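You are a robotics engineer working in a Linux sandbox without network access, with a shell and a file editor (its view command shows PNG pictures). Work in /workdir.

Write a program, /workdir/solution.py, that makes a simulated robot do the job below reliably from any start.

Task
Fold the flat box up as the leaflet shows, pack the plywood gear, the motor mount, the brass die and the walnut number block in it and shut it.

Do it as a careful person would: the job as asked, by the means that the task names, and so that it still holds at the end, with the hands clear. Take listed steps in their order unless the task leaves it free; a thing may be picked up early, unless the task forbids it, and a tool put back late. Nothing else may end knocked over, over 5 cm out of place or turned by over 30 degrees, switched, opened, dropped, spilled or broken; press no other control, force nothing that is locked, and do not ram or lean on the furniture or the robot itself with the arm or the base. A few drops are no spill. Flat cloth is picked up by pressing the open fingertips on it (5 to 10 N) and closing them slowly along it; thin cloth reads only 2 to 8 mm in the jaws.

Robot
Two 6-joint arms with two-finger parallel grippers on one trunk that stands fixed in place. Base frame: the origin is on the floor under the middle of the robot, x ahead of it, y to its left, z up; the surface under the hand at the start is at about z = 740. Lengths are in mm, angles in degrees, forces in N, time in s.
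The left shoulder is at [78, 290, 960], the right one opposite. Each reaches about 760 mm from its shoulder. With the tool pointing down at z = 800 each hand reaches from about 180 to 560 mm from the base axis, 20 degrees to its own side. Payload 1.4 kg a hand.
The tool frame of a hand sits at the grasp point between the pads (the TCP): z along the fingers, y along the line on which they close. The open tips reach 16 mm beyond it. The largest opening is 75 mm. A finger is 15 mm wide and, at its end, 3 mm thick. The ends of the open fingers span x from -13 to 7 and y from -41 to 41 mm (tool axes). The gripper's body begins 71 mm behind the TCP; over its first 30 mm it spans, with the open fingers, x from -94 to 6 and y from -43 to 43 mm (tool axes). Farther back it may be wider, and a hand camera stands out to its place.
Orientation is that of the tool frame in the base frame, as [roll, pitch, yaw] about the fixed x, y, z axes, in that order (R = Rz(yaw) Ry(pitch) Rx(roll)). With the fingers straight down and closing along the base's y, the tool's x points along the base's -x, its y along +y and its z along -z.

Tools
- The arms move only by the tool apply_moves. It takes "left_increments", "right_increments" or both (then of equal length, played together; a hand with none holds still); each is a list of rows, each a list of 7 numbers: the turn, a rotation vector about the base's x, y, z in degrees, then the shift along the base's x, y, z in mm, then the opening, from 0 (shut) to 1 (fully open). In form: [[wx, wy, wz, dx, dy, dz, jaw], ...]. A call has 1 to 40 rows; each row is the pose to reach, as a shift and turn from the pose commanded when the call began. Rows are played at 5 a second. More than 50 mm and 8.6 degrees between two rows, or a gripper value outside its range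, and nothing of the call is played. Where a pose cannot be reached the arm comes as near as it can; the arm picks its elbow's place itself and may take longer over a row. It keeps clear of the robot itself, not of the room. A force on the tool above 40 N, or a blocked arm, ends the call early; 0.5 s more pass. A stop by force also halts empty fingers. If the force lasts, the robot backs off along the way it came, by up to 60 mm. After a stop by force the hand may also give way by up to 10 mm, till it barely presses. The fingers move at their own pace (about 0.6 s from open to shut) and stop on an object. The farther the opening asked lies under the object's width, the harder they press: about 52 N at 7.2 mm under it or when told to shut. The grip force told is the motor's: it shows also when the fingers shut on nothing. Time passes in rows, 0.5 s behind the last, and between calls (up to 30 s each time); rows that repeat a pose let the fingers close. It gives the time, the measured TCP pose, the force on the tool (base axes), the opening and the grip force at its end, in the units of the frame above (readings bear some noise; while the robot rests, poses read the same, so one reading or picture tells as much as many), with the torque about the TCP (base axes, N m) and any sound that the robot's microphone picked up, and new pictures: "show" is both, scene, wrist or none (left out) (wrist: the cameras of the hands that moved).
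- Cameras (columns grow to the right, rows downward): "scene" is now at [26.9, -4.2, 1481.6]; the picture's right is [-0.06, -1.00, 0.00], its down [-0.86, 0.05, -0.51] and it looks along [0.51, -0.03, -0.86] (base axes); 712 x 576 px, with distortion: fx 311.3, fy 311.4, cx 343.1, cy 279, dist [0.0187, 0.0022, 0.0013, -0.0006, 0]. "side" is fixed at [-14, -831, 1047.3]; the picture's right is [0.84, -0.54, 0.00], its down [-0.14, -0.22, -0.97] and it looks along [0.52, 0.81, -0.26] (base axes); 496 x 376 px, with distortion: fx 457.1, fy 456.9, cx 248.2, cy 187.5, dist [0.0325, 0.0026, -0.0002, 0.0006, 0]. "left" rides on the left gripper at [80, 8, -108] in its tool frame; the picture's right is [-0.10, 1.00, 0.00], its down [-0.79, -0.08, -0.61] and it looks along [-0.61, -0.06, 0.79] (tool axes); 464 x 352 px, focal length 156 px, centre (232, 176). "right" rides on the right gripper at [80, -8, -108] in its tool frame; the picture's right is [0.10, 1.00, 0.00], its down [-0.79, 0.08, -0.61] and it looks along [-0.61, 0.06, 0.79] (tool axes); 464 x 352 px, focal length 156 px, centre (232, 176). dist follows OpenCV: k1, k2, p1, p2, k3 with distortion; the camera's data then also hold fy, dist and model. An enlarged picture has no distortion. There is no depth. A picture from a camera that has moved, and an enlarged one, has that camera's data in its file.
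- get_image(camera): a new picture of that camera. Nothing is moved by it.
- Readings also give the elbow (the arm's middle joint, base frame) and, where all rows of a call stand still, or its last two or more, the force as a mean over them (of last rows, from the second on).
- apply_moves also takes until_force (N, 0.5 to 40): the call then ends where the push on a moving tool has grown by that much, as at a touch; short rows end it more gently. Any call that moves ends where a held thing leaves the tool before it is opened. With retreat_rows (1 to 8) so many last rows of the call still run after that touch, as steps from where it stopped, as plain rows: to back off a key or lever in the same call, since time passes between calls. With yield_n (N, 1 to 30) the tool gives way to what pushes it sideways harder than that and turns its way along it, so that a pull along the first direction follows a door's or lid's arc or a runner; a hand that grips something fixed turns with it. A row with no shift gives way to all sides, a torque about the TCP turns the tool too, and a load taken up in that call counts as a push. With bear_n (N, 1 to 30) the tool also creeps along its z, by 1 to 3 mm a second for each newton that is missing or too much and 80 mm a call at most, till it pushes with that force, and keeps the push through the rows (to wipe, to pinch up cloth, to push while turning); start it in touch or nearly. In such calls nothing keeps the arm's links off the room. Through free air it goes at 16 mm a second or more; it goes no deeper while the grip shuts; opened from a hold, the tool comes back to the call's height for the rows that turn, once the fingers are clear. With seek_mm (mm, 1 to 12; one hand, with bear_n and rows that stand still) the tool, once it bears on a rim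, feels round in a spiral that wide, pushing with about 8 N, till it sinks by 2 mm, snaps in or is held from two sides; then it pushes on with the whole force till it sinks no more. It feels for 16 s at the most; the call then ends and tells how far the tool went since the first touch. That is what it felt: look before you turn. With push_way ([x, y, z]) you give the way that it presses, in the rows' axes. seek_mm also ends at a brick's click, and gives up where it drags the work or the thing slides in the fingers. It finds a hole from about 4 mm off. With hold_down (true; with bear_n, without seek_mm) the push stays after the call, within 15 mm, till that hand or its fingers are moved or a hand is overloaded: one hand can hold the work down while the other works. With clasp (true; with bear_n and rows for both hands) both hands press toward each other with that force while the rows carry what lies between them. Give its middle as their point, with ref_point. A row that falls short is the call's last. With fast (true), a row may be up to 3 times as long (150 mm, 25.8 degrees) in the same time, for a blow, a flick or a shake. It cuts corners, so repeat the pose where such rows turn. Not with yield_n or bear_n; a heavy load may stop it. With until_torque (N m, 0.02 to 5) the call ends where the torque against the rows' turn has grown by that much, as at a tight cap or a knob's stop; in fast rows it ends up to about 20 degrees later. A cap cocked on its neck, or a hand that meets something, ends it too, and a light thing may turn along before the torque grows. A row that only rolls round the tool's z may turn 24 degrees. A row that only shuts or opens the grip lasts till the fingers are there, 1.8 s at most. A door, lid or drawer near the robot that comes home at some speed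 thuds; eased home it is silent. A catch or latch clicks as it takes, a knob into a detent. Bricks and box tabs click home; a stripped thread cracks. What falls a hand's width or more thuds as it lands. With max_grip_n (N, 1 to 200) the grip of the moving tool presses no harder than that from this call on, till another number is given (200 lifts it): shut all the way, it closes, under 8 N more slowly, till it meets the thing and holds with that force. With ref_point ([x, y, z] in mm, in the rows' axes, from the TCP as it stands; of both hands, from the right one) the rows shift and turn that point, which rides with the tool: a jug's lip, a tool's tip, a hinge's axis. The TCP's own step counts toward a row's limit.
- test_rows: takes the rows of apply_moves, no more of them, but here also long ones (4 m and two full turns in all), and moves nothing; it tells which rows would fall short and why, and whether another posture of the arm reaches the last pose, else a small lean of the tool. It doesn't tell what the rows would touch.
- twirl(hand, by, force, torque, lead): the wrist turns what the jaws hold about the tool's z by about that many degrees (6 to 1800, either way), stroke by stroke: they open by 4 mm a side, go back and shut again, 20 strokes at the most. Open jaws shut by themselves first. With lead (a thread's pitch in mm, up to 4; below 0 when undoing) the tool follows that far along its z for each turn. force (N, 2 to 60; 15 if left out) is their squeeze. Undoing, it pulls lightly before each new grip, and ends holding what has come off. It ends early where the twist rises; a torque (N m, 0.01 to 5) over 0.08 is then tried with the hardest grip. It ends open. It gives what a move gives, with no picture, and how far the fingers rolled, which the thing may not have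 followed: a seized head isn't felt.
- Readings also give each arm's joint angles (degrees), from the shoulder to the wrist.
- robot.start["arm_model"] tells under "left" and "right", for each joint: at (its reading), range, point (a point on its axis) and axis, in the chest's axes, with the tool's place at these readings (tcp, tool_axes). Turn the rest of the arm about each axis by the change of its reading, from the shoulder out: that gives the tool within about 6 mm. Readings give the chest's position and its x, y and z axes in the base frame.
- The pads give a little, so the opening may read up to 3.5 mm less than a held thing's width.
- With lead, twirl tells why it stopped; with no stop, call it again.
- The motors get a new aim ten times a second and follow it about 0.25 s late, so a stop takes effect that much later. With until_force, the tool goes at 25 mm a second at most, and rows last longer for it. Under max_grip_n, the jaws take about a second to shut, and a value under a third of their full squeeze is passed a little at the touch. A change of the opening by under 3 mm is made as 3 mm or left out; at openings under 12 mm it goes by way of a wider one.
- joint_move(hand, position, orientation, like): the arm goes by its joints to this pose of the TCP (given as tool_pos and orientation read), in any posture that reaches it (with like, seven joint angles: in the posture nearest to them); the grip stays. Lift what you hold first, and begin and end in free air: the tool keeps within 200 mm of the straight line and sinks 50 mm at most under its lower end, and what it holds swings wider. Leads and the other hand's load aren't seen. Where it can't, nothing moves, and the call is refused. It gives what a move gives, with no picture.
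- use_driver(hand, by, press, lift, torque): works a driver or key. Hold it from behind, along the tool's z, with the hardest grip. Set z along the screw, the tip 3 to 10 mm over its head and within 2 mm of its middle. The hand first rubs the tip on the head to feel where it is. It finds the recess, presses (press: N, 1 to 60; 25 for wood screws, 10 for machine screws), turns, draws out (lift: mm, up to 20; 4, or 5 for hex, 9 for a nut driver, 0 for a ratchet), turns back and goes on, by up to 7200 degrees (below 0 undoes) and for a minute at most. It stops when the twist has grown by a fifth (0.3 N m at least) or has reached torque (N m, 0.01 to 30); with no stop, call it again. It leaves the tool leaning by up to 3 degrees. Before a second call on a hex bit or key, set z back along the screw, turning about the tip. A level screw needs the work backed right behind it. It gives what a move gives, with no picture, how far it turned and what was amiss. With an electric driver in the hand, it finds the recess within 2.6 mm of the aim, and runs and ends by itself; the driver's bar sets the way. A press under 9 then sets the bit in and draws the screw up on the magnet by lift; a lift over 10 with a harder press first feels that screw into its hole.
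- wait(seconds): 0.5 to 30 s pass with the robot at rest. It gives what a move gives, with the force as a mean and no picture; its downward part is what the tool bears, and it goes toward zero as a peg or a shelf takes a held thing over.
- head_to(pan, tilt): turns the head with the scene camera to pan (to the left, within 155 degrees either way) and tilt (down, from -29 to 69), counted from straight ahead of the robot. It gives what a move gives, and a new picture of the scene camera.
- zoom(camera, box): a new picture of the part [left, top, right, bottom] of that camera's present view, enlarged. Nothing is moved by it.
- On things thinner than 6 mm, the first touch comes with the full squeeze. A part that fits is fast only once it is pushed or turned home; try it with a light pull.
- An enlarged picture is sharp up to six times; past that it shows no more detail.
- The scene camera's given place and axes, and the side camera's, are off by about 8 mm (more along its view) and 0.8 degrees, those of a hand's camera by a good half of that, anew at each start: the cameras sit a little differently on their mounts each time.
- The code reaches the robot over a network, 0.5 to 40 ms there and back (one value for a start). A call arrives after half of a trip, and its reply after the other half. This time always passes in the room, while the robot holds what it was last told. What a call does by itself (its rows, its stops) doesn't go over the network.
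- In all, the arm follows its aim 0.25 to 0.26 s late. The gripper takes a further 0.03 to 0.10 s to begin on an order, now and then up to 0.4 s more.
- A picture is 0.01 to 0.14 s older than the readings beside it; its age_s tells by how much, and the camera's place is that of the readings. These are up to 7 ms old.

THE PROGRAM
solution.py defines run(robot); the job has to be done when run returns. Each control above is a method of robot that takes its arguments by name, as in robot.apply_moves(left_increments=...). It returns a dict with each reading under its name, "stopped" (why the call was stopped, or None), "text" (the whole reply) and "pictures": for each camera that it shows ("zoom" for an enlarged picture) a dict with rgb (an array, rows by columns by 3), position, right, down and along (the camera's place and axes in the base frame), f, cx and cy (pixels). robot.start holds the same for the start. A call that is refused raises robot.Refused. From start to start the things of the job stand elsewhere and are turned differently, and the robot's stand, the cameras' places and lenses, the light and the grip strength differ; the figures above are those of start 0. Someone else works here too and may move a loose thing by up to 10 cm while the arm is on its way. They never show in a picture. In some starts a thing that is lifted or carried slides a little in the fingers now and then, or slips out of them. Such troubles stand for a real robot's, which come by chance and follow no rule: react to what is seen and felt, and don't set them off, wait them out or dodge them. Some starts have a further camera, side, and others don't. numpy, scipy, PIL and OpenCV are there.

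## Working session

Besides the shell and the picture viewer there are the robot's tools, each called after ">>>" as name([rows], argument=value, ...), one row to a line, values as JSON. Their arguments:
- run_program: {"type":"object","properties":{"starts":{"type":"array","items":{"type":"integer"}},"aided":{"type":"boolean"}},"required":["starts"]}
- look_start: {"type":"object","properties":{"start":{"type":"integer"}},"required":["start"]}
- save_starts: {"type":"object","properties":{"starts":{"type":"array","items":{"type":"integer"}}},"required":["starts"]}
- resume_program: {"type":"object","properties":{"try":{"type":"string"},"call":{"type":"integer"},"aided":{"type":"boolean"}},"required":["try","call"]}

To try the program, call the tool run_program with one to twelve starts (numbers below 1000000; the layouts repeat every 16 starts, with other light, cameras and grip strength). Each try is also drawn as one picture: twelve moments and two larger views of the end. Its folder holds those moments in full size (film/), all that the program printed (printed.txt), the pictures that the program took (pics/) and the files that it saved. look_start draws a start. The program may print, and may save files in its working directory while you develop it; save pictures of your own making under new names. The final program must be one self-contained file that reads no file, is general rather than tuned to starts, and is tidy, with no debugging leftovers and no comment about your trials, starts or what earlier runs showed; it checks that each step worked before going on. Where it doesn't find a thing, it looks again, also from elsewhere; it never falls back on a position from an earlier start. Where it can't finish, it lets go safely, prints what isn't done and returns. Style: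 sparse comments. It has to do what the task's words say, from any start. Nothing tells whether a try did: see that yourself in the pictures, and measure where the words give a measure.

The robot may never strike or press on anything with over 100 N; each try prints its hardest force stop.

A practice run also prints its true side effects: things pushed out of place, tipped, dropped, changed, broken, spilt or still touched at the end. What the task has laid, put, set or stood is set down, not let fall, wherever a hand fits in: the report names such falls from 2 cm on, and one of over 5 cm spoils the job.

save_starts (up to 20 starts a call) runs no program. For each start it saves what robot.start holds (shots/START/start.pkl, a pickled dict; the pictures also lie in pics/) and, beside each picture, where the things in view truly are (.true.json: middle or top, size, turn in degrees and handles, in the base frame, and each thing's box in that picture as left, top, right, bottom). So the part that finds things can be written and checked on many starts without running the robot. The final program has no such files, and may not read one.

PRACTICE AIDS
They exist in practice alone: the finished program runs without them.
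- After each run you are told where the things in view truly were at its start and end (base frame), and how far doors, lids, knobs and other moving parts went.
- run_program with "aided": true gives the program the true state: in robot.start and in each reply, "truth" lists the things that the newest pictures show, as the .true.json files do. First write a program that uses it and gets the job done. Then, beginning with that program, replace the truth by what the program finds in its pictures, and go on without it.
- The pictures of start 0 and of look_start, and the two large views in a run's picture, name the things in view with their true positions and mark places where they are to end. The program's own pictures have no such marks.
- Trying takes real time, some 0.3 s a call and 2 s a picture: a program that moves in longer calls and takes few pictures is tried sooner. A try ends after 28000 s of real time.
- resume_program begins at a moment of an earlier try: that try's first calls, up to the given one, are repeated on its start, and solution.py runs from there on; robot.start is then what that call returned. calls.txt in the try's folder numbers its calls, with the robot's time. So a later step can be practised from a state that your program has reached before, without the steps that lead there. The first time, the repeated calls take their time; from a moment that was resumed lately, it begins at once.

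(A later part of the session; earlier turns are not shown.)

>>> run_program(starts=[140,131,137,128,129,135,136,139,143,132,133,130], aided=false)

```text
start 140: the program ran to its end; ended at 1167 s after 561 calls; force stops 0; side effects: none; picture: runs/090_start140/film.png
truly, at the start (base frame, mm): flat box middle [261.0, -146.0, 741.0], turned 138.0 degrees; plywood gear middle [512.0, -20.0, 749.0], turned 159.0 degrees; flat box inside top [260.0, -147.0, 743.0], turned 138.0 degrees; motor mount middle [647.0, 228.0, 748.0], turned -50.0 degrees; brass die middle [655.0, 27.0, 748.0], turned 125.0 degrees; walnut number block middle [381.0, 106.0, 749.0], turned 80.0 degrees; flat box left side middle [345.0, -220.0, 741.0], turned to 0.0 degrees (shut 90.0, open 0.0); flat box left front ear middle [416.0, -139.0, 741.0], turned to -0.0 degrees (shut 90.0, open 0.0); flat box left back ear middle [274.0, -300.0, 741.0], turned to 0.0 degrees (shut 90.0, open 0.0); flat box front wall middle [332.0, -65.0, 741.0], turned to -0.0 degrees (shut 90.0, open 0.0); flat box back wall middle [190.0, -226.0, 741.0], turned to -0.0 degrees (shut 90.0, open 0.0); flat box wall top middle [352.0, -44.0, 741.0], turned to -0.0 degrees (shut 90.0, open 0.0); flat box right front ear middle [249.0, 9.0, 741.0], turned to -0.0 degrees (shut 90.0, open 0.0); flat box inner wall middle [370.0, -22.0, 741.0], turned to -0.0 degrees (shut 90.0, open 0.0); flat box right side middle [177.0, -71.0, 741.0], turned to 0.0 degrees (shut 90.0, open 0.0); flat box left lid wing middle [196.0, -372.0, 741.0], turned to 0.0 degrees (shut 90.0, open 0.0)
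truly, at the end (base frame, mm): flat box middle [396.0, -22.0, 741.0], turned 164.0 degrees; plywood gear middle [435.0, -8.0, 752.0], turned 132.0 degrees; flat box inside top [395.0, -24.0, 743.0], turned 164.0 degrees; motor mount middle [374.0, 8.0, 751.0], turned 163.0 degrees; brass die middle [347.0, -46.0, 751.0], turned 151.0 degrees; walnut number block middle [425.0, -71.0, 752.0], turned -17.0 degrees; box leaflet middle [446.0, -496.0, 873.0], turned -132.0 degrees; flat box left back ear middle [431.0, -113.0, 767.0], turned to 89.4 degrees (shut 90.0, open 0.0); flat box back wall middle [373.0, -102.0, 767.0], turned to 87.5 degrees (shut 90.0, open 0.0); carriage middle [523.0, 163.0, 754.0], turned -124.0 degrees; flat box right back ear middle [319.0, -82.0, 767.0], turned to 90.2 degrees (shut 90.0, open 0.0); flat box wall top middle [417.0, 53.0, 793.0], turned to 78.9 degrees (shut 90.0, open 0.0); flat box right front ear middle [362.0, 69.0, 767.0], turned to 89.6 degrees (shut 90.0, open 0.0); flat box lid middle [394.0, -29.0, 795.0], turned to 90.9 degrees (shut 90.0, open 0.0); flat box front wall middle [418.0, 57.0, 767.0], turned to 89.6 degrees (shut 90.0, open 0.0); flat box lid flap middle [415.0, 45.0, 776.0], turned to 88.6 degrees (shut 90.0, open 0.0)
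truly, parts that move: flat box left side turns from 90 (shut) to 0 (open) degrees: 0 at the start, 0 to 142.3 on the way, 89.5 at the end; flat box left front ear turns from 90 (shut) to 0 (open) degrees: -0 at the start, -12.9 to 143.9 on the way, 89.6 at the end; flat box left back ear turns from 90 (shut) to 0 (open) degrees: 0 at the start, -13.1 to 146.9 on the way, 89.4 at the end; flat box front wall turns from 90 (shut) to 0 (open) degrees: -0 at the start, -0.3 to 91.9 on the way, 89.6 at the end; flat box back wall turns from 90 (shut) to 0 (open) degrees: -0 at the start, -0.3 to 90.5 on the way, 87.5 at the end; flat box wall top turns from 90 (shut) to 0 (open) degrees: -0 at the start, -0 to 79.7 on the way, 78.9 at the end; flat box right front ear turns from 90 (shut) to 0 (open) degrees: -0 at the start, -5.7 to 146 on the way, 89.6 at the end; flat box inner wall turns from 90 (shut) to 0 (open) degrees: -0 at the start, -0 to 123.3 on the way, 100.2 at the end

start 131: the program ran to its end; ended at 1608 s after 761 calls; force stops 0; side effects: none; picture: runs/090_start131/film.png
truly, at the start (base frame, mm): flat box middle [339.0, -207.0, 741.0], turned 147.0 degrees; plywood gear middle [324.0, 53.0, 749.0], turned 179.0 degrees; flat box inside top [338.0, -208.0, 743.0], turned 147.0 degrees; motor mount middle [415.0, 25.0, 748.0], turned -49.0 degrees; brass die middle [557.0, -60.0, 748.0], turned -3.0 degrees; walnut number block middle [527.0, 32.0, 749.0], turned 70.0 degrees; flat box right front ear middle [305.0, -55.0, 741.0], turned to -0.0 degrees (shut 90.0, open 0.0); carriage middle [488.0, 127.0, 754.0], turned -124.0 degrees; flat box right side middle [245.0, -145.0, 741.0], turned to 0.0 degrees (shut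 90.0, open 0.0); flat box inner wall middle [430.0, -69.0, 741.0], turned to -0.0 degrees (shut 90.0, open 0.0); flat box wall top middle [414.0, -93.0, 741.0], turned to -0.0 degrees (shut 90.0, open 0.0); flat box front wall middle [398.0, -117.0, 741.0], turned to -0.0 degrees (shut 90.0, open 0.0); flat box right back ear middle [187.0, -234.0, 741.0], turned to 0.0 degrees (shut 90.0, open 0.0); flat box back wall middle [280.0, -296.0, 741.0], turned to -0.0 degrees (shut 90.0, open 0.0); flat box left side middle [433.0, -268.0, 741.0], turned to 0.0 degrees (shut 90.0, open 0.0); flat box left front ear middle [492.0, -178.0, 741.0], turned to -0.0 degrees (shut 90.0, open 0.0)
truly, at the end (base frame, mm): flat box middle [405.0, -33.0, 741.0], turned -176.0 degrees; plywood gear middle [370.0, -72.0, 752.0], turned 67.0 degrees; flat box inside top [405.0, -35.0, 743.0], turned -176.0 degrees; motor mount middle [372.0, -11.0, 751.0], turned 4.0 degrees; brass die middle [439.0, -66.0, 751.0], turned -130.0 degrees; walnut number block middle [436.0, -5.0, 752.0], turned 95.0 degrees; box leaflet middle [525.0, -443.0, 873.0], turned -128.0 degrees; flat box back wall middle [411.0, -116.0, 767.0], turned to 87.5 degrees (shut 90.0, open 0.0); flat box right back ear middle [352.0, -115.0, 767.0], turned to 89.8 degrees (shut 90.0, open 0.0); flat box left back ear middle [469.0, -108.0, 767.0], turned to 89.4 degrees (shut 90.0, open 0.0); flat box lid middle [406.0, -40.0, 794.0], turned to 91.2 degrees (shut 90.0, open 0.0); flat box right lid wing middle [325.0, -42.0, 775.0], turned to 94.3 degrees (shut 90.0, open 0.0); flat box right side middle [319.0, -39.0, 767.0], turned to 89.6 degrees (shut 90.0, open 0.0); flat box left lid wing middle [484.0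, -31.0, 775.0], turned to 98.4 degrees (shut 90.0, open 0.0); flat box left side middle [492.0, -27.0, 767.0], turned to 89.5 degrees (shut 90.0, open 0.0); flat box wall top middle [400.0, 45.0, 793.0], turned to 78.2 degrees (shut 90.0, open 0.0)
truly, parts that move: flat box right front ear turns from 90 (shut) to 0 (open) degrees: -0 at the start, -8.3 to 148.2 on the way, 89.6 at the end; flat box right side turns from 90 (shut) to 0 (open) degrees: 0 at the start, 0 to 140.2 on the way, 89.6 at the end; flat box inner wall turns from 90 (shut) to 0 (open) degrees: -0 at the start, -0.4 to 113.1 on the way, 100.8 at the end; flat box wall top turns from 90 (shut) to 0 (open) degrees: -0 at the start, -0.2 to 79.6 on the way, 78.2 at the end; flat box front wall turns from 90 (shut) to 0 (open) degrees: -0 at the start, -1.9 to 92.1 on the way, 89.6 at the end; flat box right back ear turns from 90 (shut) to 0 (open) degrees: 0 at the start, -8.6 to 158.2 on the way, 89.8 at the end; flat box back wall turns from 90 (shut) to 0 (open) degrees: -0 at the start, -0.4 to 90.5 on the way, 87.5 at the end; flat box left side turns from 90 (shut) to 0 (open) degrees: 0 at the start, 0 to 141.8 on the way, 89.5 at the end

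start 137: the program ran to its end; ended at 1321 s after 676 calls; force stops 3, the hardest at 40 N; side effects: none; picture: runs/090_start137/film.png
truly, at the start (base frame, mm): flat box middle [325.0, -293.0, 741.0], turned 150.0 degrees; plywood gear middle [581.0, -71.0, 749.0], turned -157.0 degrees; flat box inside top [324.0, -294.0, 743.0], turned 150.0 degrees; motor mount middle [381.0, 7.0, 748.0], turned 97.0 degrees; brass die middle [502.0, -111.0, 748.0], turned -49.0 degrees; walnut number block middle [472.0, -35.0, 749.0], turned 153.0 degrees; flat box back wall middle [272.0, -386.0, 741.0], turned to -0.0 degrees (shut 90.0, open 0.0); flat box right front ear middle [280.0, -144.0, 741.0], turned to -0.0 degrees (shut 90.0, open 0.0); flat box right back ear middle [175.0, -330.0, 741.0], turned to 0.0 degrees (shut 90.0, open 0.0); flat box right side middle [227.0, -237.0, 741.0], turned to 0.0 degrees (shut 90.0, open 0.0); flat box left back ear middle [370.0, -441.0, 741.0], turned to 0.0 degrees (shut 90.0, open 0.0); flat box left side middle [422.0, -348.0, 741.0], turned to 0.0 degrees (shut 90.0, open 0.0); flat box lid middle [222.0, -475.0, 741.0], turned to 0.0 degrees (shut 90.0, open 0.0); flat box front wall middle [378.0, -199.0, 741.0], turned to -0.0 degrees (shut 90.0, open 0.0); flat box inner wall middle [406.0, -150.0, 741.0], turned to -0.0 degrees (shut 90.0, open 0.0); flat box wall top middle [392.0, -174.0, 741.0], turned to -0.0 degrees (shut 90.0, open 0.0)
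truly, at the end (base frame, mm): flat box middle [401.0, -70.0, 741.0], turned 172.0 degrees; plywood gear middle [428.0, -119.0, 752.0], turned 128.0 degrees; flat box inside top [401.0, -71.0, 743.0], turned 172.0 degrees; motor mount middle [436.0, -50.0, 751.0], turned 82.0 degrees; brass die middle [359.0, -99.0, 751.0], turned 55.0 degrees; walnut number block middle [366.0, -46.0, 752.0], turned 172.0 degrees; flat box back wall middle [389.0, -151.0, 767.0], turned to 87.4 degrees (shut 90.0, open 0.0); box leaflet middle [536.0, -498.0, 873.0], turned -121.0 degrees; flat box left back ear middle [448.0, -155.0, 767.0], turned to 89.5 degrees (shut 90.0, open 0.0); flat box right back ear middle [333.0, -139.0, 767.0], turned to 89.5 degrees (shut 90.0, open 0.0); flat box lid middle [400.0, -77.0, 794.0], turned to 91.4 degrees (shut 90.0, open 0.0); flat box left lid wing middle [481.0, -84.0, 774.0], turned to 91.4 degrees (shut 90.0, open 0.0); flat box right lid wing middle [320.0, -62.0, 774.0], turned to 92.4 degrees (shut 90.0, open 0.0); flat box left side middle [487.0, -82.0, 767.0], turned to 89.5 degrees (shut 90.0, open 0.0); flat box right side middle [315.0, -57.0, 767.0], turned to 90.2 degrees (shut 90.0, open 0.0); flat box wall top middle [412.0, 8.0, 793.0], turned to 78.5 degrees (shut 90.0, open 0.0)
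truly, parts that move: flat box back wall turns from 90 (shut) to 0 (open) degrees: -0 at the start, -0.3 to 90.5 on the way, 87.4 at the end; flat box right front ear turns from 90 (shut) to 0 (open) degrees: -0 at the start, -2 to 146.4 on the way, 89.6 at the end; flat box right back ear turns from 90 (shut) to 0 (open) degrees: 0 at the start, -1.9 to 153.9 on the way, 89.5 at the end; flat box right side turns from 90 (shut) to 0 (open) degrees: 0 at the start, 0 to 135.3 on the way, 90.2 at the end; flat box left back ear turns from 90 (shut) to 0 (open) degrees: 0 at the start, -10.8 to 156.4 on the way, 89.5 at the end; flat box left side turns from 90 (shut) to 0 (open) degrees: 0 at the start, 0 to 141.2 on the way, 89.5 at the end; flat box lid turns from 90 (shut) to 0 (open) degrees: 0 at the start, -0.6 to 92 on the way, 91.4 at the end; flat box front wall turns from 90 (shut) to 0 (open) degrees: -0 at the start, -1.4 to 92.9 on the way, 89.6 at the end

start 128: the program ran to its end; ended at 1250 s after 606 calls; force stops 0; side effects: none; picture: runs/090_start128/film.png
truly, at the start (base frame, mm): flat box middle [368.0, -81.0, 741.0], turned 158.0 degrees; plywood gear middle [698.0, 20.0, 749.0], turned 1.0 degrees; flat box inside top [368.0, -83.0, 743.0], turned 158.0 degrees; motor mount middle [769.0, -110.0, 748.0], turned 160.0 degrees; brass die middle [742.0, 139.0, 748.0], turned -130.0 degrees; walnut number block middle [573.0, 48.0, 749.0], turned 91.0 degrees; flat box right front ear middle [305.0, 60.0, 741.0], turned to -0.0 degrees (shut 90.0, open 0.0); flat box lid flap middle [254.0, -366.0, 741.0], turned to 0.0 degrees (shut 90.0, open 0.0); box leaflet middle [482.0, -419.0, 873.0], turned -145.0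 degrees; flat box inner wall middle [430.0, 71.0, 741.0], turned to -0.0 degrees (shut 90.0, open 0.0); flat box wall top middle [419.0, 45.0, 741.0], turned to -0.0 degrees (shut 90.0, open 0.0); flat box front wall middle [408.0, 18.0, 741.0], turned to -0.0 degrees (shut 90.0, open 0.0); flat box right side middle [264.0, -39.0, 741.0], turned to 0.0 degrees (shut 90.0, open 0.0); flat box lid middle [290.0, -275.0, 741.0], turned to 0.0 degrees (shut 90.0, open 0.0); flat box left lid wing middle [383.0, -316.0, 741.0], turned to 0.0 degrees (shut 90.0, open 0.0); flat box right lid wing middle [195.0, -240.0, 741.0], turned to 0.0 degrees (shut 90.0, open 0.0)
truly, at the end (base frame, mm): flat box middle [408.0, 8.0, 741.0], turned 161.0 degrees; plywood gear middle [359.0, -18.0, 768.0], turned -13.0 degrees; flat box inside top [408.0, 7.0, 743.0], turned 161.0 degrees; motor mount middle [381.0, 40.0, 751.0], turned -109.0 degrees; brass die middle [365.0, -15.0, 751.0], turned 127.0 degrees; walnut number block middle [449.0, 10.0, 752.0], turned 71.0 degrees; box leaflet middle [483.0, -420.0, 873.0], turned -145.0 degrees; flat box wall top middle [434.0, 82.0, 793.0], turned to 79.1 degrees (shut 90.0, open 0.0); flat box right front ear middle [380.0, 101.0, 767.0], turned to 89.6 degrees (shut 90.0, open 0.0); carriage middle [594.0, 233.0, 754.0], turned -124.0 degrees; flat box front wall middle [436.0, 86.0, 767.0], turned to 89.6 degrees (shut 90.0, open 0.0); flat box inner wall middle [433.0, 79.0, 769.0], turned to 99.9 degrees (shut 90.0, open 0.0); flat box lid flap middle [432.0, 75.0, 771.0], turned to 87.0 degrees (shut 90.0, open 0.0); flat box left back ear middle [437.0, -85.0, 767.0], turned to 89.4 degrees (shut 90.0, open 0.0); flat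 box back wall middle [381.0, -70.0, 767.0], turned to 87.5 degrees (shut 90.0, open 0.0); flat box left front ear middle [488.0, 63.0, 767.0], turned to 89.6 degrees (shut 90.0, open 0.0)
truly, parts that move: flat box right front ear turns from 90 (shut) to 0 (open) degrees: -0 at the start, -11.2 to 154.2 on the way, 89.6 at the end; flat box lid flap turns from 90 (shut) to 0 (open) degrees: 0 at the start, 0 to 121.1 on the way, 87 at the end; flat box inner wall turns from 90 (shut) to 0 (open) degrees: -0 at the start, -0 to 123.6 on the way, 99.9 at the end; flat box wall top turns from 90 (shut) to 0 (open) degrees: -0 at the start, -0 to 80.3 on the way, 79.1 at the end; flat box front wall turns from 90 (shut) to 0 (open) degrees: -0 at the start, -0.2 to 91.1 on the way, 89.6 at the end; flat box right side turns from 90 (shut) to 0 (open) degrees: 0 at the start, 0 to 141.5 on the way, 89.7 at the end; flat box lid turns from 90 (shut) to 0 (open) degrees: 0 at the start, -0.6 to 93.4 on the way, 92.7 at the end; flat box left lid wing turns from 90 (shut) to 0 (open) degrees: 0 at the start, 0 to 155.8 on the way, 92.6 at the end

start 129: the program ran to its end; ended at 1192 s after 546 calls; force stops 0; side effects: none; picture: runs/090_start129/film.png
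truly, at the start (base frame, mm): flat box middle [308.0, 12.0, 741.0], turned 148.0 degrees; plywood gear middle [253.0, 311.0, 749.0], turned 123.0 degrees; flat box inside top [307.0, 10.0, 743.0], turned 148.0 degrees; motor mount middle [359.0, 331.0, 748.0], turned 83.0 degrees; brass die middle [296.0, 526.0, 748.0], turned 19.0 degrees; walnut number block middle [382.0, 502.0, 749.0], turned 118.0 degrees; flat box right side middle [213.0, 71.0, 741.0], turned to 0.0 degrees (shut 90.0, open 0.0); flat box front wall middle [365.0, 102.0, 741.0], turned to -0.0 degrees (shut 90.0, open 0.0); flat box back wall middle [251.0, -79.0, 741.0], turned to -0.0 degrees (shut 90.0, open 0.0); flat box right front ear middle [270.0, 162.0, 741.0], turned to -0.0 degrees (shut 90.0, open 0.0); flat box right back ear middle [156.0, -19.0, 741.0], turned to 0.0 degrees (shut 90.0, open 0.0); flat box wall top middle [380.0, 127.0, 741.0], turned to -0.0 degrees (shut 90.0, open 0.0); carriage middle [255.0, 435.0, 754.0], turned -79.0 degrees; flat box left side middle [403.0, -48.0, 741.0], turned to -0.0 degrees (shut 90.0, open 0.0); flat box inner wall middle [396.0, 151.0, 741.0], turned to -0.0 degrees (shut 90.0, open 0.0); flat box left front ear middle [460.0, 43.0, 741.0], turned to -0.0 degrees (shut 90.0, open 0.0)
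truly, at the end (base frame, mm): flat box middle [404.0, -46.0, 741.0], turned -175.0 degrees; plywood gear middle [361.0, -28.0, 752.0], turned 60.0 degrees; flat box inside top [404.0, -47.0, 743.0], turned -175.0 degrees; motor mount middle [436.0, -17.0, 751.0], turned -85.0 degrees; brass die middle [372.0, -89.0, 751.0], turned -124.0 degrees; walnut number block middle [431.0, -78.0, 752.0], turned 6.0 degrees; carriage middle [255.0, 435.0, 754.0], turned -79.0 degrees; flat box back wall middle [412.0, -128.0, 767.0], turned to 87.4 degrees (shut 90.0, open 0.0); flat box right back ear middle [353.0, -129.0, 767.0], turned to 89.4 degrees (shut 90.0, open 0.0); flat box left back ear middle [469.0, -119.0, 767.0], turned to 89.4 degrees (shut 90.0, open 0.0); guide rod middle [445.0, -580.0, 809.0], turned -90.0 degrees; flat box lid middle [405.0, -53.0, 794.0], turned to 91.2 degrees (shut 90.0, open 0.0); flat box right lid wing middle [323.0, -57.0, 775.0], turned to 91.3 degrees (shut 90.0, open 0.0); flat box right side middle [318.0, -53.0, 767.0], turned to 89.5 degrees (shut 90.0, open 0.0); flat box wall top middle [397.0, 33.0, 793.0], turned to 78.4 degrees (shut 90.0, open 0.0); lead screw middle [445.0, -635.0, 816.0], turned -90.0 degrees
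truly, parts that move: flat box right side turns from 90 (shut) to 0 (open) degrees: 0 at the start, 0 to 134.7 on the way, 89.5 at the end; flat box front wall turns from 90 (shut) to 0 (open) degrees: -0 at the start, -0.3 to 91.6 on the way, 89.6 at the end; flat box back wall turns from 90 (shut) to 0 (open) degrees: -0 at the start, -0.4 to 90.5 on the way, 87.4 at the end; flat box right front ear turns from 90 (shut) to 0 (open) degrees: -0 at the start, -0.9 to 148.1 on the way, 89.6 at the end; flat box right back ear turns from 90 (shut) to 0 (open) degrees: 0 at the start, -0.9 to 152.2 on the way, 89.4 at the end; flat box wall top turns from 90 (shut) to 0 (open) degrees: -0 at the start, -0 to 79.9 on the way, 78.4 at the end; flat box left side turns from 90 (shut) to 0 (open) degrees: -0 at the start, -0 to 141.2 on the way, 89.5 at the end; flat box inner wall turns from 90 (shut) to 0 (open) degrees: -0 at the start, -0 to 123.5 on the way, 100.6 at the end

start 135: the program ran to its end; ended at 1285 s after 614 calls; force stops 0; side effects: none; picture: runs/090_start135/film.png
truly, at the start (base frame, mm): flat box middle [292.0, -309.0, 741.0], turned 115.0 degrees; plywood gear middle [701.0, -64.0, 749.0], turned 42.0 degrees; flat box inside top [290.0, -310.0, 743.0], turned 115.0 degrees; motor mount middle [635.0, -3.0, 748.0], turned 148.0 degrees; brass die middle [562.0, -194.0, 748.0], turned 100.0 degrees; walnut number block middle [604.0, -102.0, 749.0], turned -57.0 degrees; flat box right side middle [245.0, -207.0, 741.0], turned to 0.0 degrees (shut 90.0, open 0.0); flat box front wall middle [389.0, -264.0, 741.0], turned to -0.0 degrees (shut 90.0, open 0.0); flat box back wall middle [194.0, -354.0, 741.0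], turned to -0.0 degrees (shut 90.0, open 0.0); flat box right front ear middle [342.0, -163.0, 741.0], turned to -0.0 degrees (shut 90.0, open 0.0); flat box wall top middle [415.0, -252.0, 741.0], turned to -0.0 degrees (shut 90.0, open 0.0); flat box right back ear middle [148.0, -252.0, 741.0], turned to 0.0 degrees (shut 90.0, open 0.0); flat box left side middle [338.0, -411.0, 741.0], turned to 0.0 degrees (shut 90.0, open 0.0); flat box inner wall middle [441.0, -241.0, 741.0], turned to -0.0 degrees (shut 90.0, open 0.0); flat box left front ear middle [436.0, -366.0, 741.0], turned to -0.0 degrees (shut 90.0, open 0.0); flat box left back ear middle [241.0, -456.0, 741.0], turned to 0.0 degrees (shut 90.0, open 0.0)
truly, at the end (base frame, mm): flat box middle [397.0, -96.0, 741.0], turned 174.0 degrees; plywood gear middle [432.0, -75.0, 752.0], turned 51.0 degrees; flat box inside top [396.0, -98.0, 743.0], turned 174.0 degrees; motor mount middle [363.0, -135.0, 751.0], turned -6.0 degrees; brass die middle [429.0, -136.0, 751.0], turned -79.0 degrees; walnut number block middle [376.0, -75.0, 752.0], turned -97.0 degrees; flat box back wall middle [388.0, -178.0, 767.0], turned to 87.4 degrees (shut 90.0, open 0.0); flat box right back ear middle [331.0, -168.0, 767.0], turned to 89.4 degrees (shut 90.0, open 0.0); flat box left back ear middle [446.0, -180.0, 767.0], turned to 89.4 degrees (shut 90.0, open 0.0); flat box lid middle [396.0, -103.0, 794.0], turned to 91.2 degrees (shut 90.0, open 0.0); box leaflet middle [599.0, -474.0, 873.0], turned -141.0 degrees; flat box right lid wing middle [315.0, -91.0, 775.0], turned to 91.1 degrees (shut 90.0, open 0.0); flat box left lid wing middle [477.0, -108.0, 775.0], turned to 92.3 degrees (shut 90.0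, open 0.0); flat box right side middle [310.0, -87.0, 767.0], turned to 89.5 degrees (shut 90.0, open 0.0); flat box left side middle [483.0, -105.0, 767.0], turned to 89.5 degrees (shut 90.0, open 0.0); flat box wall top middle [404.0, -18.0, 793.0], turned to 79.4 degrees (shut 90.0, open 0.0)
truly, parts that move: flat box right side turns from 90 (shut) to 0 (open) degrees: 0 at the start, 0 to 134.8 on the way, 89.5 at the end; flat box front wall turns from 90 (shut) to 0 (open) degrees: -0 at the start, -1.3 to 92.2 on the way, 89.5 at the end; flat box back wall turns from 90 (shut) to 0 (open) degrees: -0 at the start, -0.3 to 90.5 on the way, 87.4 at the end; flat box right front ear turns from 90 (shut) to 0 (open) degrees: -0 at the start, -1.1 to 155 on the way, 89.6 at the end; flat box wall top turns from 90 (shut) to 0 (open) degrees: -0 at the start, -1.5 to 81 on the way, 79.4 at the end; flat box right back ear turns from 90 (shut) to 0 (open) degrees: 0 at the start, -1.1 to 153.9 on the way, 89.4 at the end; flat box left side turns from 90 (shut) to 0 (open) degrees: 0 at the start, 0 to 141.4 on the way, 89.5 at the end; flat box inner wall turns from 90 (shut) to 0 (open) degrees: -0 at the start, -0 to 120.8 on the way, 99.6 at the end

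start 136: the program ran to its end; ended at 1266 s after 614 calls; force stops 0; side effects: none; picture: runs/090_start136/film.png
truly, at the start (base frame, mm): flat box middle [261.0, 62.0, 741.0], turned -172.0 degrees; plywood gear middle [343.0, 376.0, 749.0], turned -27.0 degrees; flat box inside top [262.0, 61.0, 743.0], turned -172.0 degrees; motor mount middle [551.0, 526.0, 748.0], turned 84.0 degrees; brass die middle [356.0, 568.0, 748.0], turned -124.0 degrees; walnut number block middle [534.0, 392.0, 749.0], turned -13.0 degrees; flat box back wall middle [276.0, -44.0, 741.0], turned to -0.0 degrees (shut 90.0, open 0.0); carriage middle [255.0, 485.0, 754.0], turned -79.0 degrees; flat box right back ear middle [165.0, -59.0, 741.0], turned to 0.0 degrees (shut 90.0, open 0.0); flat box left back ear middle [387.0, -28.0, 741.0], turned to 0.0 degrees (shut 90.0, open 0.0); flat box right side middle [150.0, 47.0, 741.0], turned to -0.0 degrees (shut 90.0, open 0.0); flat box left side middle [372.0, 77.0, 741.0], turned to 0.0 degrees (shut 90.0, open 0.0); flat box lid middle [290.0, -145.0, 741.0], turned to 0.0 degrees (shut 90.0, open 0.0); flat box front wall middle [247.0, 169.0, 741.0], turned to -0.0 degrees (shut 90.0, open 0.0); flat box inner wall middle [239.0, 225.0, 741.0], turned to -0.0 degrees (shut 90.0, open 0.0); flat box right lid wing middle [189.0, -162.0, 741.0], turned to 0.0 degrees (shut 90.0, open 0.0)
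truly, at the end (base frame, mm): flat box middle [368.0, -67.0, 741.0], turned -180.0 degrees; plywood gear middle [326.0, -48.0, 752.0], turned -127.0 degrees; flat box inside top [368.0, -69.0, 743.0], turned -180.0 degrees; motor mount middle [328.0, -111.0, 751.0], turned -2.0 degrees; brass die middle [403.0, -44.0, 751.0], turned 47.0 degrees; walnut number block middle [399.0, -110.0, 752.0], turned -91.0 degrees; guide rod middle [445.0, -530.0, 809.0], turned -90.0 degrees; flat box back wall middle [368.0, -150.0, 767.0], turned to 87.4 degrees (shut 90.0, open 0.0); flat box left back ear middle [426.0, -146.0, 767.0], turned to 89.4 degrees (shut 90.0, open 0.0); flat box right back ear middle [310.0, -146.0, 767.0], turned to 89.5 degrees (shut 90.0, open 0.0); carriage middle [255.0, 485.0, 754.0], turned -79.0 degrees; lead screw middle [445.0, -585.0, 816.0], turned -90.0 degrees; flat box lid middle [368.0, -75.0, 794.0], turned to 91.4 degrees (shut 90.0, open 0.0); flat box left lid wing middle [449.0, -71.0, 774.0], turned to 91.7 degrees (shut 90.0, open 0.0); flat box right lid wing middle [285.0, -71.0, 774.0], turned to 88.1 degrees (shut 90.0, open 0.0); flat box left side middle [454.0, -67.0, 767.0], turned to 89.5 degrees (shut 90.0, open 0.0)
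truly, parts that move: flat box back wall turns from 90 (shut) to 0 (open) degrees: -0 at the start, -0.7 to 90.5 on the way, 87.4 at the end; flat box right back ear turns from 90 (shut) to 0 (open) degrees: 0 at the start, -1.5 to 156.6 on the way, 89.5 at the end; flat box left back ear turns from 90 (shut) to 0 (open) degrees: 0 at the start, -6 to 155.5 on the way, 89.4 at the end; flat box right side turns from 90 (shut) to 0 (open) degrees: -0 at the start, -0 to 135.1 on the way, 89.5 at the end; flat box left side turns from 90 (shut) to 0 (open) degrees: 0 at the start, 0 to 137.5 on the way, 89.5 at the end; flat box lid turns from 90 (shut) to 0 (open) degrees: 0 at the start, -0.5 to 92 on the way, 91.4 at the end; flat box front wall turns from 90 (shut) to 0 (open) degrees: -0 at the start, -0.3 to 92.3 on the way, 89.6 at the end; flat box inner wall turns from 90 (shut) to 0 (open) degrees: -0 at the start, -0 to 122.5 on the way, 100.6 at the end

start 139: the program ran to its end; ended at 1162 s after 566 calls; force stops 0; side effects: none; picture: runs/090_start139/film.png
truly, at the start (base frame, mm): flat box middle [455.0, -164.0, 741.0], turned 149.0 degrees; plywood gear middle [494.0, 286.0, 749.0], turned -112.0 degrees; flat box inside top [454.0, -166.0, 743.0], turned 149.0 degrees; motor mount middle [550.0, 135.0, 748.0], turned -143.0 degrees; brass die middle [316.0, 102.0, 748.0], turned 78.0 degrees; walnut number block middle [585.0, 235.0, 749.0], turned -119.0 degrees; flat box right side middle [359.0, -106.0, 741.0], turned to 0.0 degrees (shut 90.0, open 0.0); flat box right back ear middle [303.0, -197.0, 741.0], turned to 0.0 degrees (shut 90.0, open 0.0); flat box right front ear middle [415.0, -14.0, 741.0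], turned to -0.0 degrees (shut 90.0, open 0.0); carriage middle [355.0, 285.0, 754.0], turned -79.0 degrees; flat box back wall middle [399.0, -256.0, 741.0], turned to -0.0 degrees (shut 90.0, open 0.0); flat box front wall middle [511.0, -73.0, 741.0], turned to -0.0 degrees (shut 90.0, open 0.0); flat box right lid wing middle [257.0, -292.0, 741.0], turned to 0.0 degrees (shut 90.0, open 0.0); flat box wall top middle [526.0, -48.0, 741.0], turned to -0.0 degrees (shut 90.0, open 0.0); flat box inner wall middle [541.0, -24.0, 741.0], turned to -0.0 degrees (shut 90.0, open 0.0); flat box lid middle [346.0, -343.0, 741.0], turned to 0.0 degrees (shut 90.0, open 0.0)
truly, at the end (base frame, mm): flat box middle [379.0, -83.0, 741.0], turned 178.0 degrees; plywood gear middle [414.0, -64.0, 752.0], turned 142.0 degrees; flat box inside top [379.0, -84.0, 743.0], turned 178.0 degrees; motor mount middle [336.0, -126.0, 751.0], turned 177.0 degrees; brass die middle [343.0, -59.0, 751.0], turned -44.0 degrees; walnut number block middle [404.0, -128.0, 752.0], turned 177.0 degrees; carriage middle [355.0, 285.0, 754.0], turned -79.0 degrees; flat box back wall middle [375.0, -165.0, 767.0], turned to 87.5 degrees (shut 90.0, open 0.0); flat box right back ear middle [317.0, -159.0, 767.0], turned to 89.4 degrees (shut 90.0, open 0.0); flat box left back ear middle [434.0, -163.0, 767.0], turned to 89.4 degrees (shut 90.0, open 0.0); flat box lid middle [378.0, -90.0, 794.0], turned to 91.4 degrees (shut 90.0, open 0.0); flat box right lid wing middle [298.0, -83.0, 774.0], turned to 93.7 degrees (shut 90.0, open 0.0); flat box left lid wing middle [461.0, -89.0, 774.0], turned to 89.4 degrees (shut 90.0, open 0.0); flat box right side middle [292.0, -79.0, 767.0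], turned to 89.5 degrees (shut 90.0, open 0.0); flat box left side middle [465.0, -86.0, 767.0], turned to 89.5 degrees (shut 90.0, open 0.0); flat box wall top middle [382.0, -4.0, 793.0], turned to 78.9 degrees (shut 90.0, open 0.0)
truly, parts that move: flat box right side turns from 90 (shut) to 0 (open) degrees: 0 at the start, 0 to 134.8 on the way, 89.5 at the end; flat box right back ear turns from 90 (shut) to 0 (open) degrees: 0 at the start, -1.2 to 156.9 on the way, 89.4 at the end; flat box right front ear turns from 90 (shut) to 0 (open) degrees: -0 at the start, -1.2 to 153.1 on the way, 89.6 at the end; flat box back wall turns from 90 (shut) to 0 (open) degrees: -0 at the start, -0.2 to 90.5 on the way, 87.5 at the end; flat box front wall turns from 90 (shut) to 0 (open) degrees: -0 at the start, -0.3 to 92.1 on the way, 89.6 at the end; flat box right lid wing turns from 90 (shut) to 0 (open) degrees: 0 at the start, 0 to 157.4 on the way, 93.7 at the end; flat box wall top turns from 90 (shut) to 0 (open) degrees: -0 at the start, -0 to 79.8 on the way, 78.9 at the end; flat box inner wall turns from 90 (shut) to 0 (open) degrees: -0 at the start, -0 to 123.8 on the way, 100.1 at the end

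start 143: the program ran to its end; ended at 1172 s after 588 calls; force stops 0; side effects: none; picture: runs/090_start143/film.png
truly, at the start (base frame, mm): flat box middle [345.0, -180.0, 741.0], turned 112.0 degrees; plywood gear middle [511.0, 93.0, 749.0], turned -29.0 degrees; flat box inside top [344.0, -181.0, 743.0], turned 112.0 degrees; motor mount middle [609.0, -89.0, 748.0], turned 149.0 degrees; brass die middle [656.0, -37.0, 748.0], turned 114.0 degrees; walnut number block middle [710.0, 95.0, 749.0], turned 30.0 degrees; flat box back wall middle [246.0, -220.0, 741.0], turned to -0.0 degrees (shut 90.0, open 0.0); flat box left side middle [387.0, -284.0, 741.0], turned to 0.0 degrees (shut 90.0, open 0.0); flat box left back ear middle [288.0, -324.0, 741.0], turned to 0.0 degrees (shut 90.0, open 0.0); flat box front wall middle [445.0, -140.0, 741.0], turned to -0.0 degrees (shut 90.0, open 0.0); flat box right side middle [303.0, -76.0, 741.0], turned to 0.0 degrees (shut 90.0, open 0.0); flat box right back ear middle [204.0, -116.0, 741.0], turned to 0.0 degrees (shut 90.0, open 0.0); flat box left front ear middle [487.0, -244.0, 741.0], turned to -0.0 degrees (shut 90.0, open 0.0); flat box lid middle [151.0, -258.0, 741.0], turned to 0.0 degrees (shut 90.0, open 0.0); flat box wall top middle [471.0, -129.0, 741.0], turned to -0.0 degrees (shut 90.0, open 0.0); flat box left lid wing middle [186.0, -354.0, 741.0], turned to 0.0 degrees (shut 90.0, open 0.0)
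truly, at the end (base frame, mm): flat box middle [392.0, -70.0, 741.0], turned 160.0 degrees; plywood gear middle [414.0, -117.0, 752.0], turned -107.0 degrees; flat box inside top [392.0, -72.0, 743.0], turned 160.0 degrees; motor mount middle [367.0, -32.0, 751.0], turned -109.0 degrees; brass die middle [346.0, -85.0, 751.0], turned 125.0 degrees; walnut number block middle [656.0, 141.0, 749.0], turned 33.0 degrees; flat box lid flap middle [316.0, -280.0, 894.0], turned to 82.6 degrees (shut 90.0, open 0.0); flat box left lid wing middle [412.0, -255.0, 843.0], turned to 92.2 degrees (shut 90.0, open 0.0); flat box lid middle [332.0, -237.0, 826.0], turned to 0.2 degrees (shut 90.0, open 0.0); flat box right lid wing middle [259.0, -200.0, 843.0], turned to 93.7 degrees (shut 90.0, open 0.0); box leaflet middle [541.0, -462.0, 873.0], turned -139.0 degrees; flat box left back ear middle [420.0, -166.0, 768.0], turned to 84.9 degrees (shut 90.0, open 0.0); flat box back wall middle [358.0, -165.0, 758.0], turned to 41.3 degrees (shut 90.0, open 0.0); flat box right back ear middle [310.0, -124.0, 768.0], turned to 88.9 degrees (shut 90.0, open 0.0); flat box left side middle [474.0, -100.0, 767.0], turned to 88.7 degrees (shut 90.0, open 0.0); carriage middle [594.0, 163.0, 754.0], turned -124.0 degrees
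truly, parts that move: flat box back wall turns from 90 (shut) to 0 (open) degrees: -0 at the start, -0.6 to 47.4 on the way, 41.3 at the end; flat box left side turns from 90 (shut) to 0 (open) degrees: 0 at the start, 0 to 140.8 on the way, 88.7 at the end; flat box left back ear turns from 90 (shut) to 0 (open) degrees: 0 at the start, -9.8 to 145.8 on the way, 84.9 at the end; flat box front wall turns from 90 (shut) to 0 (open) degrees: -0 at the start, -0.2 to 91.7 on the way, 89.5 at the end; flat box right side turns from 90 (shut) to 0 (open) degrees: 0 at the start, 0 to 140.6 on the way, 88.7 at the end; flat box right back ear turns from 90 (shut) to 0 (open) degrees: 0 at the start, -9.4 to 152.4 on the way, 88.9 at the end; flat box left front ear turns from 90 (shut) to 0 (open) degrees: -0 at the start, -9.5 to 147.2 on the way, 89.6 at the end; flat box lid turns from 90 (shut) to 0 (open) degrees: 0 at the start, -0.6 to 12.7 on the way, 0.2 at the end
Not done: the parts are not all packed, because the walnut number block can not be reached.

start 132: the program ran to its end; ended at 1252 s after 584 calls; force stops 0; side effects: none; picture: runs/090_start132/film.png
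truly, at the start (base frame, mm): flat box middle [263.0, -170.0, 741.0], turned 140.0 degrees; plywood gear middle [624.0, -113.0, 749.0], turned 99.0 degrees; flat box inside top [262.0, -171.0, 743.0], turned 140.0 degrees; motor mount middle [544.0, 0.0, 748.0], turned -147.0 degrees; brass die middle [555.0, -229.0, 748.0], turned -13.0 degrees; walnut number block middle [715.0, -1.0, 749.0], turned 55.0 degrees; flat box left side middle [349.0, -242.0, 741.0], turned to 0.0 degrees (shut 90.0, open 0.0); flat box left back ear middle [280.0, -324.0, 741.0], turned to 0.0 degrees (shut 90.0, open 0.0); flat box right front ear middle [246.0, -16.0, 741.0], turned to -0.0 degrees (shut 90.0, open 0.0); flat box inner wall middle [368.0, -44.0, 741.0], turned to -0.0 degrees (shut 90.0, open 0.0); flat box wall top middle [350.0, -66.0, 741.0], turned to -0.0 degrees (shut 90.0, open 0.0); flat box front wall middle [332.0, -88.0, 741.0], turned to -0.0 degrees (shut 90.0, open 0.0); flat box left front ear middle [418.0, -159.0, 741.0], turned to -0.0 degrees (shut 90.0, open 0.0); flat box left lid wing middle [204.0, -398.0, 741.0], turned to 0.0 degrees (shut 90.0, open 0.0); carriage middle [523.0, 92.0, 754.0], turned -124.0 degrees; flat box back wall middle [194.0, -252.0, 741.0], turned to -0.0 degrees (shut 90.0, open 0.0)
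truly, at the end (base frame, mm): flat box middle [375.0, -164.0, 741.0], turned -176.0 degrees; plywood gear middle [410.0, -140.0, 752.0], turned -15.0 degrees; flat box inside top [375.0, -166.0, 743.0], turned -176.0 degrees; motor mount middle [333.0, -145.0, 751.0], turned -177.0 degrees; brass die middle [416.0, -200.0, 751.0], turned -31.0 degrees; walnut number block middle [341.0, -206.0, 752.0], turned 3.0 degrees; flat box back wall middle [380.0, -246.0, 767.0], turned to 87.4 degrees (shut 90.0, open 0.0); flat box right back ear middle [322.0, -246.0, 767.0], turned to 89.4 degrees (shut 90.0, open 0.0); flat box lid middle [375.0, -171.0, 794.0], turned to 91.2 degrees (shut 90.0, open 0.0); flat box left back ear middle [438.0, -238.0, 767.0], turned to 89.4 degrees (shut 90.0, open 0.0); flat box right lid wing middle [294.0, -172.0, 775.0], turned to 92.9 degrees (shut 90.0, open 0.0); flat box left lid wing middle [456.0, -162.0, 775.0], turned to 91.6 degrees (shut 90.0, open 0.0); flat box right side middle [288.0, -169.0, 767.0], turned to 89.5 degrees (shut 90.0, open 0.0); flat box left side middle [461.0, -158.0, 767.0], turned to 89.5 degrees (shut 90.0, open 0.0); flat box wall top middle [370.0, -85.0, 793.0], turned to 80.4 degrees (shut 90.0, open 0.0); flat box lid flap middle [370.0, -94.0, 775.0], turned to 88.3 degrees (shut 90.0, open 0.0)
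truly, parts that move: flat box left side turns from 90 (shut) to 0 (open) degrees: 0 at the start, 0 to 142.5 on the way, 89.5 at the end; flat box left back ear turns from 90 (shut) to 0 (open) degrees: 0 at the start, -13.5 to 150 on the way, 89.4 at the end; flat box right front ear turns from 90 (shut) to 0 (open) degrees: -0 at the start, -0.5 to 141.8 on the way, 89.6 at the end; flat box inner wall turns from 90 (shut) to 0 (open) degrees: -0 at the start, -0.1 to 123.2 on the way, 98.7 at the end; flat box wall top turns from 90 (shut) to 0 (open) degrees: -0 at the start, -0.1 to 81.1 on the way, 80.4 at the end; flat box front wall turns from 90 (shut) to 0 (open) degrees: -0 at the start, -0.2 to 91.5 on the way, 89.5 at the end; flat box left front ear turns from 90 (shut) to 0 (open) degrees: -0 at the start, -13.3 to 148 on the way, 89.6 at the end; flat box left lid wing turns from 90 (shut) to 0 (open) degrees: 0 at the start, 0 to 153.5 on the way, 91.6 at the end

start 133: the program ran to its end; ended at 1470 s after 790 calls; force stops 0; side effects: none; picture: runs/090_start133/film.png
truly, at the start (base frame, mm): flat box middle [392.0, -136.0, 741.0], turned 124.0 degrees; plywood gear middle [508.0, 93.0, 749.0], turned 35.0 degrees; flat box inside top [390.0, -137.0, 743.0], turned 124.0 degrees; motor mount middle [684.0, 187.0, 748.0], turned 57.0 degrees; brass die middle [739.0, 56.0, 748.0], turned -24.0 degrees; walnut number block middle [600.0, 122.0, 749.0], turned 131.0 degrees; flat box right back ear middle [241.0, -102.0, 741.0], turned to 0.0 degrees (shut 90.0, open 0.0); flat box right side middle [329.0, -43.0, 741.0], turned to 0.0 degrees (shut 90.0, open 0.0); flat box back wall middle [302.0, -195.0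, 741.0], turned to -0.0 degrees (shut 90.0, open 0.0); flat box right lid wing middle [159.0, -169.0, 741.0], turned to 0.0 degrees (shut 90.0, open 0.0); flat box lid middle [218.0, -252.0, 741.0], turned to 0.0 degrees (shut 90.0, open 0.0); flat box right front ear middle [419.0, 17.0, 741.0], turned to -0.0 degrees (shut 90.0, open 0.0); flat box left back ear middle [365.0, -288.0, 741.0], turned to 0.0 degrees (shut 90.0, open 0.0); flat box front wall middle [481.0, -76.0, 741.0], turned to -0.0 degrees (shut 90.0, open 0.0); flat box left side middle [454.0, -229.0, 741.0], turned to 0.0 degrees (shut 90.0, open 0.0); flat box lid flap middle [137.0, -306.0, 741.0], turned to 0.0 degrees (shut 90.0, open 0.0)
truly, at the end (base frame, mm): flat box middle [395.0, -16.0, 741.0], turned 170.0 degrees; plywood gear middle [424.0, -58.0, 752.0], turned 157.0 degrees; flat box inside top [395.0, -18.0, 743.0], turned 170.0 degrees; motor mount middle [432.0, -6.0, 751.0], turned -12.0 degrees; brass die middle [359.0, -50.0, 751.0], turned -30.0 degrees; walnut number block middle [362.0, 9.0, 752.0], turned 170.0 degrees; box leaflet middle [546.0, -364.0, 873.0], turned -144.0 degrees; flat box back wall middle [380.0, -98.0, 767.0], turned to 87.4 degrees (shut 90.0, open 0.0); flat box left back ear middle [438.0, -104.0, 767.0], turned to 89.4 degrees (shut 90.0, open 0.0); carriage middle [559.0, 198.0, 754.0], turned -124.0 degrees; flat box right back ear middle [325.0, -83.0, 766.0], turned to 89.5 degrees (shut 90.0, open 0.0); flat box wall top middle [409.0, 61.0, 793.0], turned to 78.7 degrees (shut 90.0, open 0.0); flat box right front ear middle [354.0, 71.0, 766.0], turned to 89.6 degrees (shut 90.0, open 0.0); flat box front wall middle [410.0,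 64.0, 767.0], turned to 89.6 degrees (shut 90.0, open 0.0); flat box lid flap middle [408.0, 53.0, 774.0], turned to 88.1 degrees (shut 90.0, open 0.0); flat box inner wall middle [409.0, 57.0, 769.0], turned to 100.4 degrees (shut 90.0, open 0.0)
truly, parts that move: flat box right back ear turns from 90 (shut) to 0 (open) degrees: 0 at the start, -11.8 to 155.3 on the way, 89.5 at the end; flat box right side turns from 90 (shut) to 0 (open) degrees: 0 at the start, 0 to 141.7 on the way, 91.3 at the end; flat box back wall turns from 90 (shut) to 0 (open) degrees: -0 at the start, -0.5 to 90.5 on the way, 87.4 at the end; flat box right lid wing turns from 90 (shut) to 0 (open) degrees: 0 at the start, 0 to 156.5 on the way, 93.4 at the end; flat box lid turns from 90 (shut) to 0 (open) degrees: 0 at the start, -1.6 to 92.1 on the way, 91.5 at the end; flat box right front ear turns from 90 (shut) to 0 (open) degrees: -0 at the start, -11.6 to 133.8 on the way, 89.6 at the end; flat box left back ear turns from 90 (shut) to 0 (open) degrees: 0 at the start, -10.4 to 153 on the way, 89.4 at the end; flat box front wall turns from 90 (shut) to 0 (open) degrees: -0 at the start, -0.3 to 90.9 on the way, 89.6 at the end

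start 130: the program ran to its end; ended at 1168 s after 555 calls; force stops 0; side effects: none; picture: runs/090_start130/film.png
truly, at the start (base frame, mm): flat box middle [268.0, -203.0, 741.0], turned 160.0 degrees; plywood gear middle [465.0, -12.0, 749.0], turned -94.0 degrees; flat box inside top [268.0, -205.0, 743.0], turned 160.0 degrees; motor mount middle [577.0, 38.0, 748.0], turned 51.0 degrees; brass die middle [614.0, 110.0, 748.0], turned -97.0 degrees; walnut number block middle [670.0, 26.0, 749.0], turned -101.0 degrees; flat box front wall middle [305.0, -103.0, 741.0], turned to -0.0 degrees (shut 90.0, open 0.0); flat box wall top middle [315.0, -75.0, 741.0], turned to -0.0 degrees (shut 90.0, open 0.0); flat box inner wall middle [325.0, -49.0, 741.0], turned to -0.0 degrees (shut 90.0, open 0.0); flat box right front ear middle [200.0, -64.0, 741.0], turned to -0.0 degrees (shut 90.0, open 0.0); flat box left front ear middle [410.0, -141.0, 741.0], turned to -0.0 degrees (shut 90.0, open 0.0); flat box right side middle [163.0, -164.0, 741.0], turned to 0.0 degrees (shut 90.0, open 0.0); flat box left side middle [373.0, -242.0, 741.0], turned to 0.0 degrees (shut 90.0, open 0.0); flat box back wall middle [231.0, -304.0, 741.0], turned to -0.0 degrees (shut 90.0, open 0.0); flat box left back ear middle [336.0, -342.0, 741.0], turned to 0.0 degrees (shut 90.0, open 0.0); flat box lid middle [196.0, -400.0, 741.0], turned to 0.0 degrees (shut 90.0, open 0.0)
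truly, at the end (base frame, mm): flat box middle [390.0, -63.0, 741.0], turned 160.0 degrees; plywood gear middle [431.0, -56.0, 752.0], turned -89.0 degrees; flat box inside top [390.0, -65.0, 743.0], turned 160.0 degrees; motor mount middle [344.0, -88.0, 751.0], turned -108.0 degrees; brass die middle [362.0, -30.0, 751.0], turned 144.0 degrees; walnut number block middle [412.0, -120.0, 752.0], turned 159.0 degrees; box leaflet middle [525.0, -403.0, 873.0], turned -127.0 degrees; flat box left back ear middle [418.0, -157.0, 767.0], turned to 89.4 degrees (shut 90.0, open 0.0); flat box back wall middle [362.0, -141.0, 767.0], turned to 87.5 degrees (shut 90.0, open 0.0); flat box right back ear middle [309.0, -117.0, 767.0], turned to 89.5 degrees (shut 90.0, open 0.0); carriage middle [523.0, 163.0, 754.0], turned -124.0 degrees; flat box lid middle [388.0, -70.0, 793.0], turned to 92.1 degrees (shut 90.0, open 0.0); flat box left lid wing middle [465.0, -95.0, 773.0], turned to 91.8 degrees (shut 90.0, open 0.0); flat box left side middle [472.0, -93.0, 767.0], turned to 89.5 degrees (shut 90.0, open 0.0); flat box right lid wing middle [312.0, -39.0, 773.0], turned to 89.9 degrees (shut 90.0, open 0.0); flat box right front ear middle [363.0, 30.0, 767.0], turned to 89.6 degrees (shut 90.0, open 0.0)
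truly, parts that move: flat box front wall turns from 90 (shut) to 0 (open) degrees: -0 at the start, -0.3 to 92 on the way, 89.6 at the end; flat box wall top turns from 90 (shut) to 0 (open) degrees: -0 at the start, -0.1 to 79.7 on the way, 78.8 at the end; flat box inner wall turns from 90 (shut) to 0 (open) degrees: -0 at the start, -0 to 124.2 on the way, 100.2 at the end; flat box right front ear turns from 90 (shut) to 0 (open) degrees: -0 at the start, -5.3 to 150 on the way, 89.6 at the end; flat box left front ear turns from 90 (shut) to 0 (open) degrees: -0 at the start, -12.1 to 155.5 on the way, 89.6 at the end; flat box right side turns from 90 (shut) to 0 (open) degrees: 0 at the start, 0 to 138.3 on the way, 89.5 at the end; flat box left side turns from 90 (shut) to 0 (open) degrees: 0 at the start, 0 to 142 on the way, 89.5 at the end; flat box back wall turns from 90 (shut) to 0 (open) degrees: -0 at the start, -0.3 to 90.5 on the way, 87.5 at the end
```

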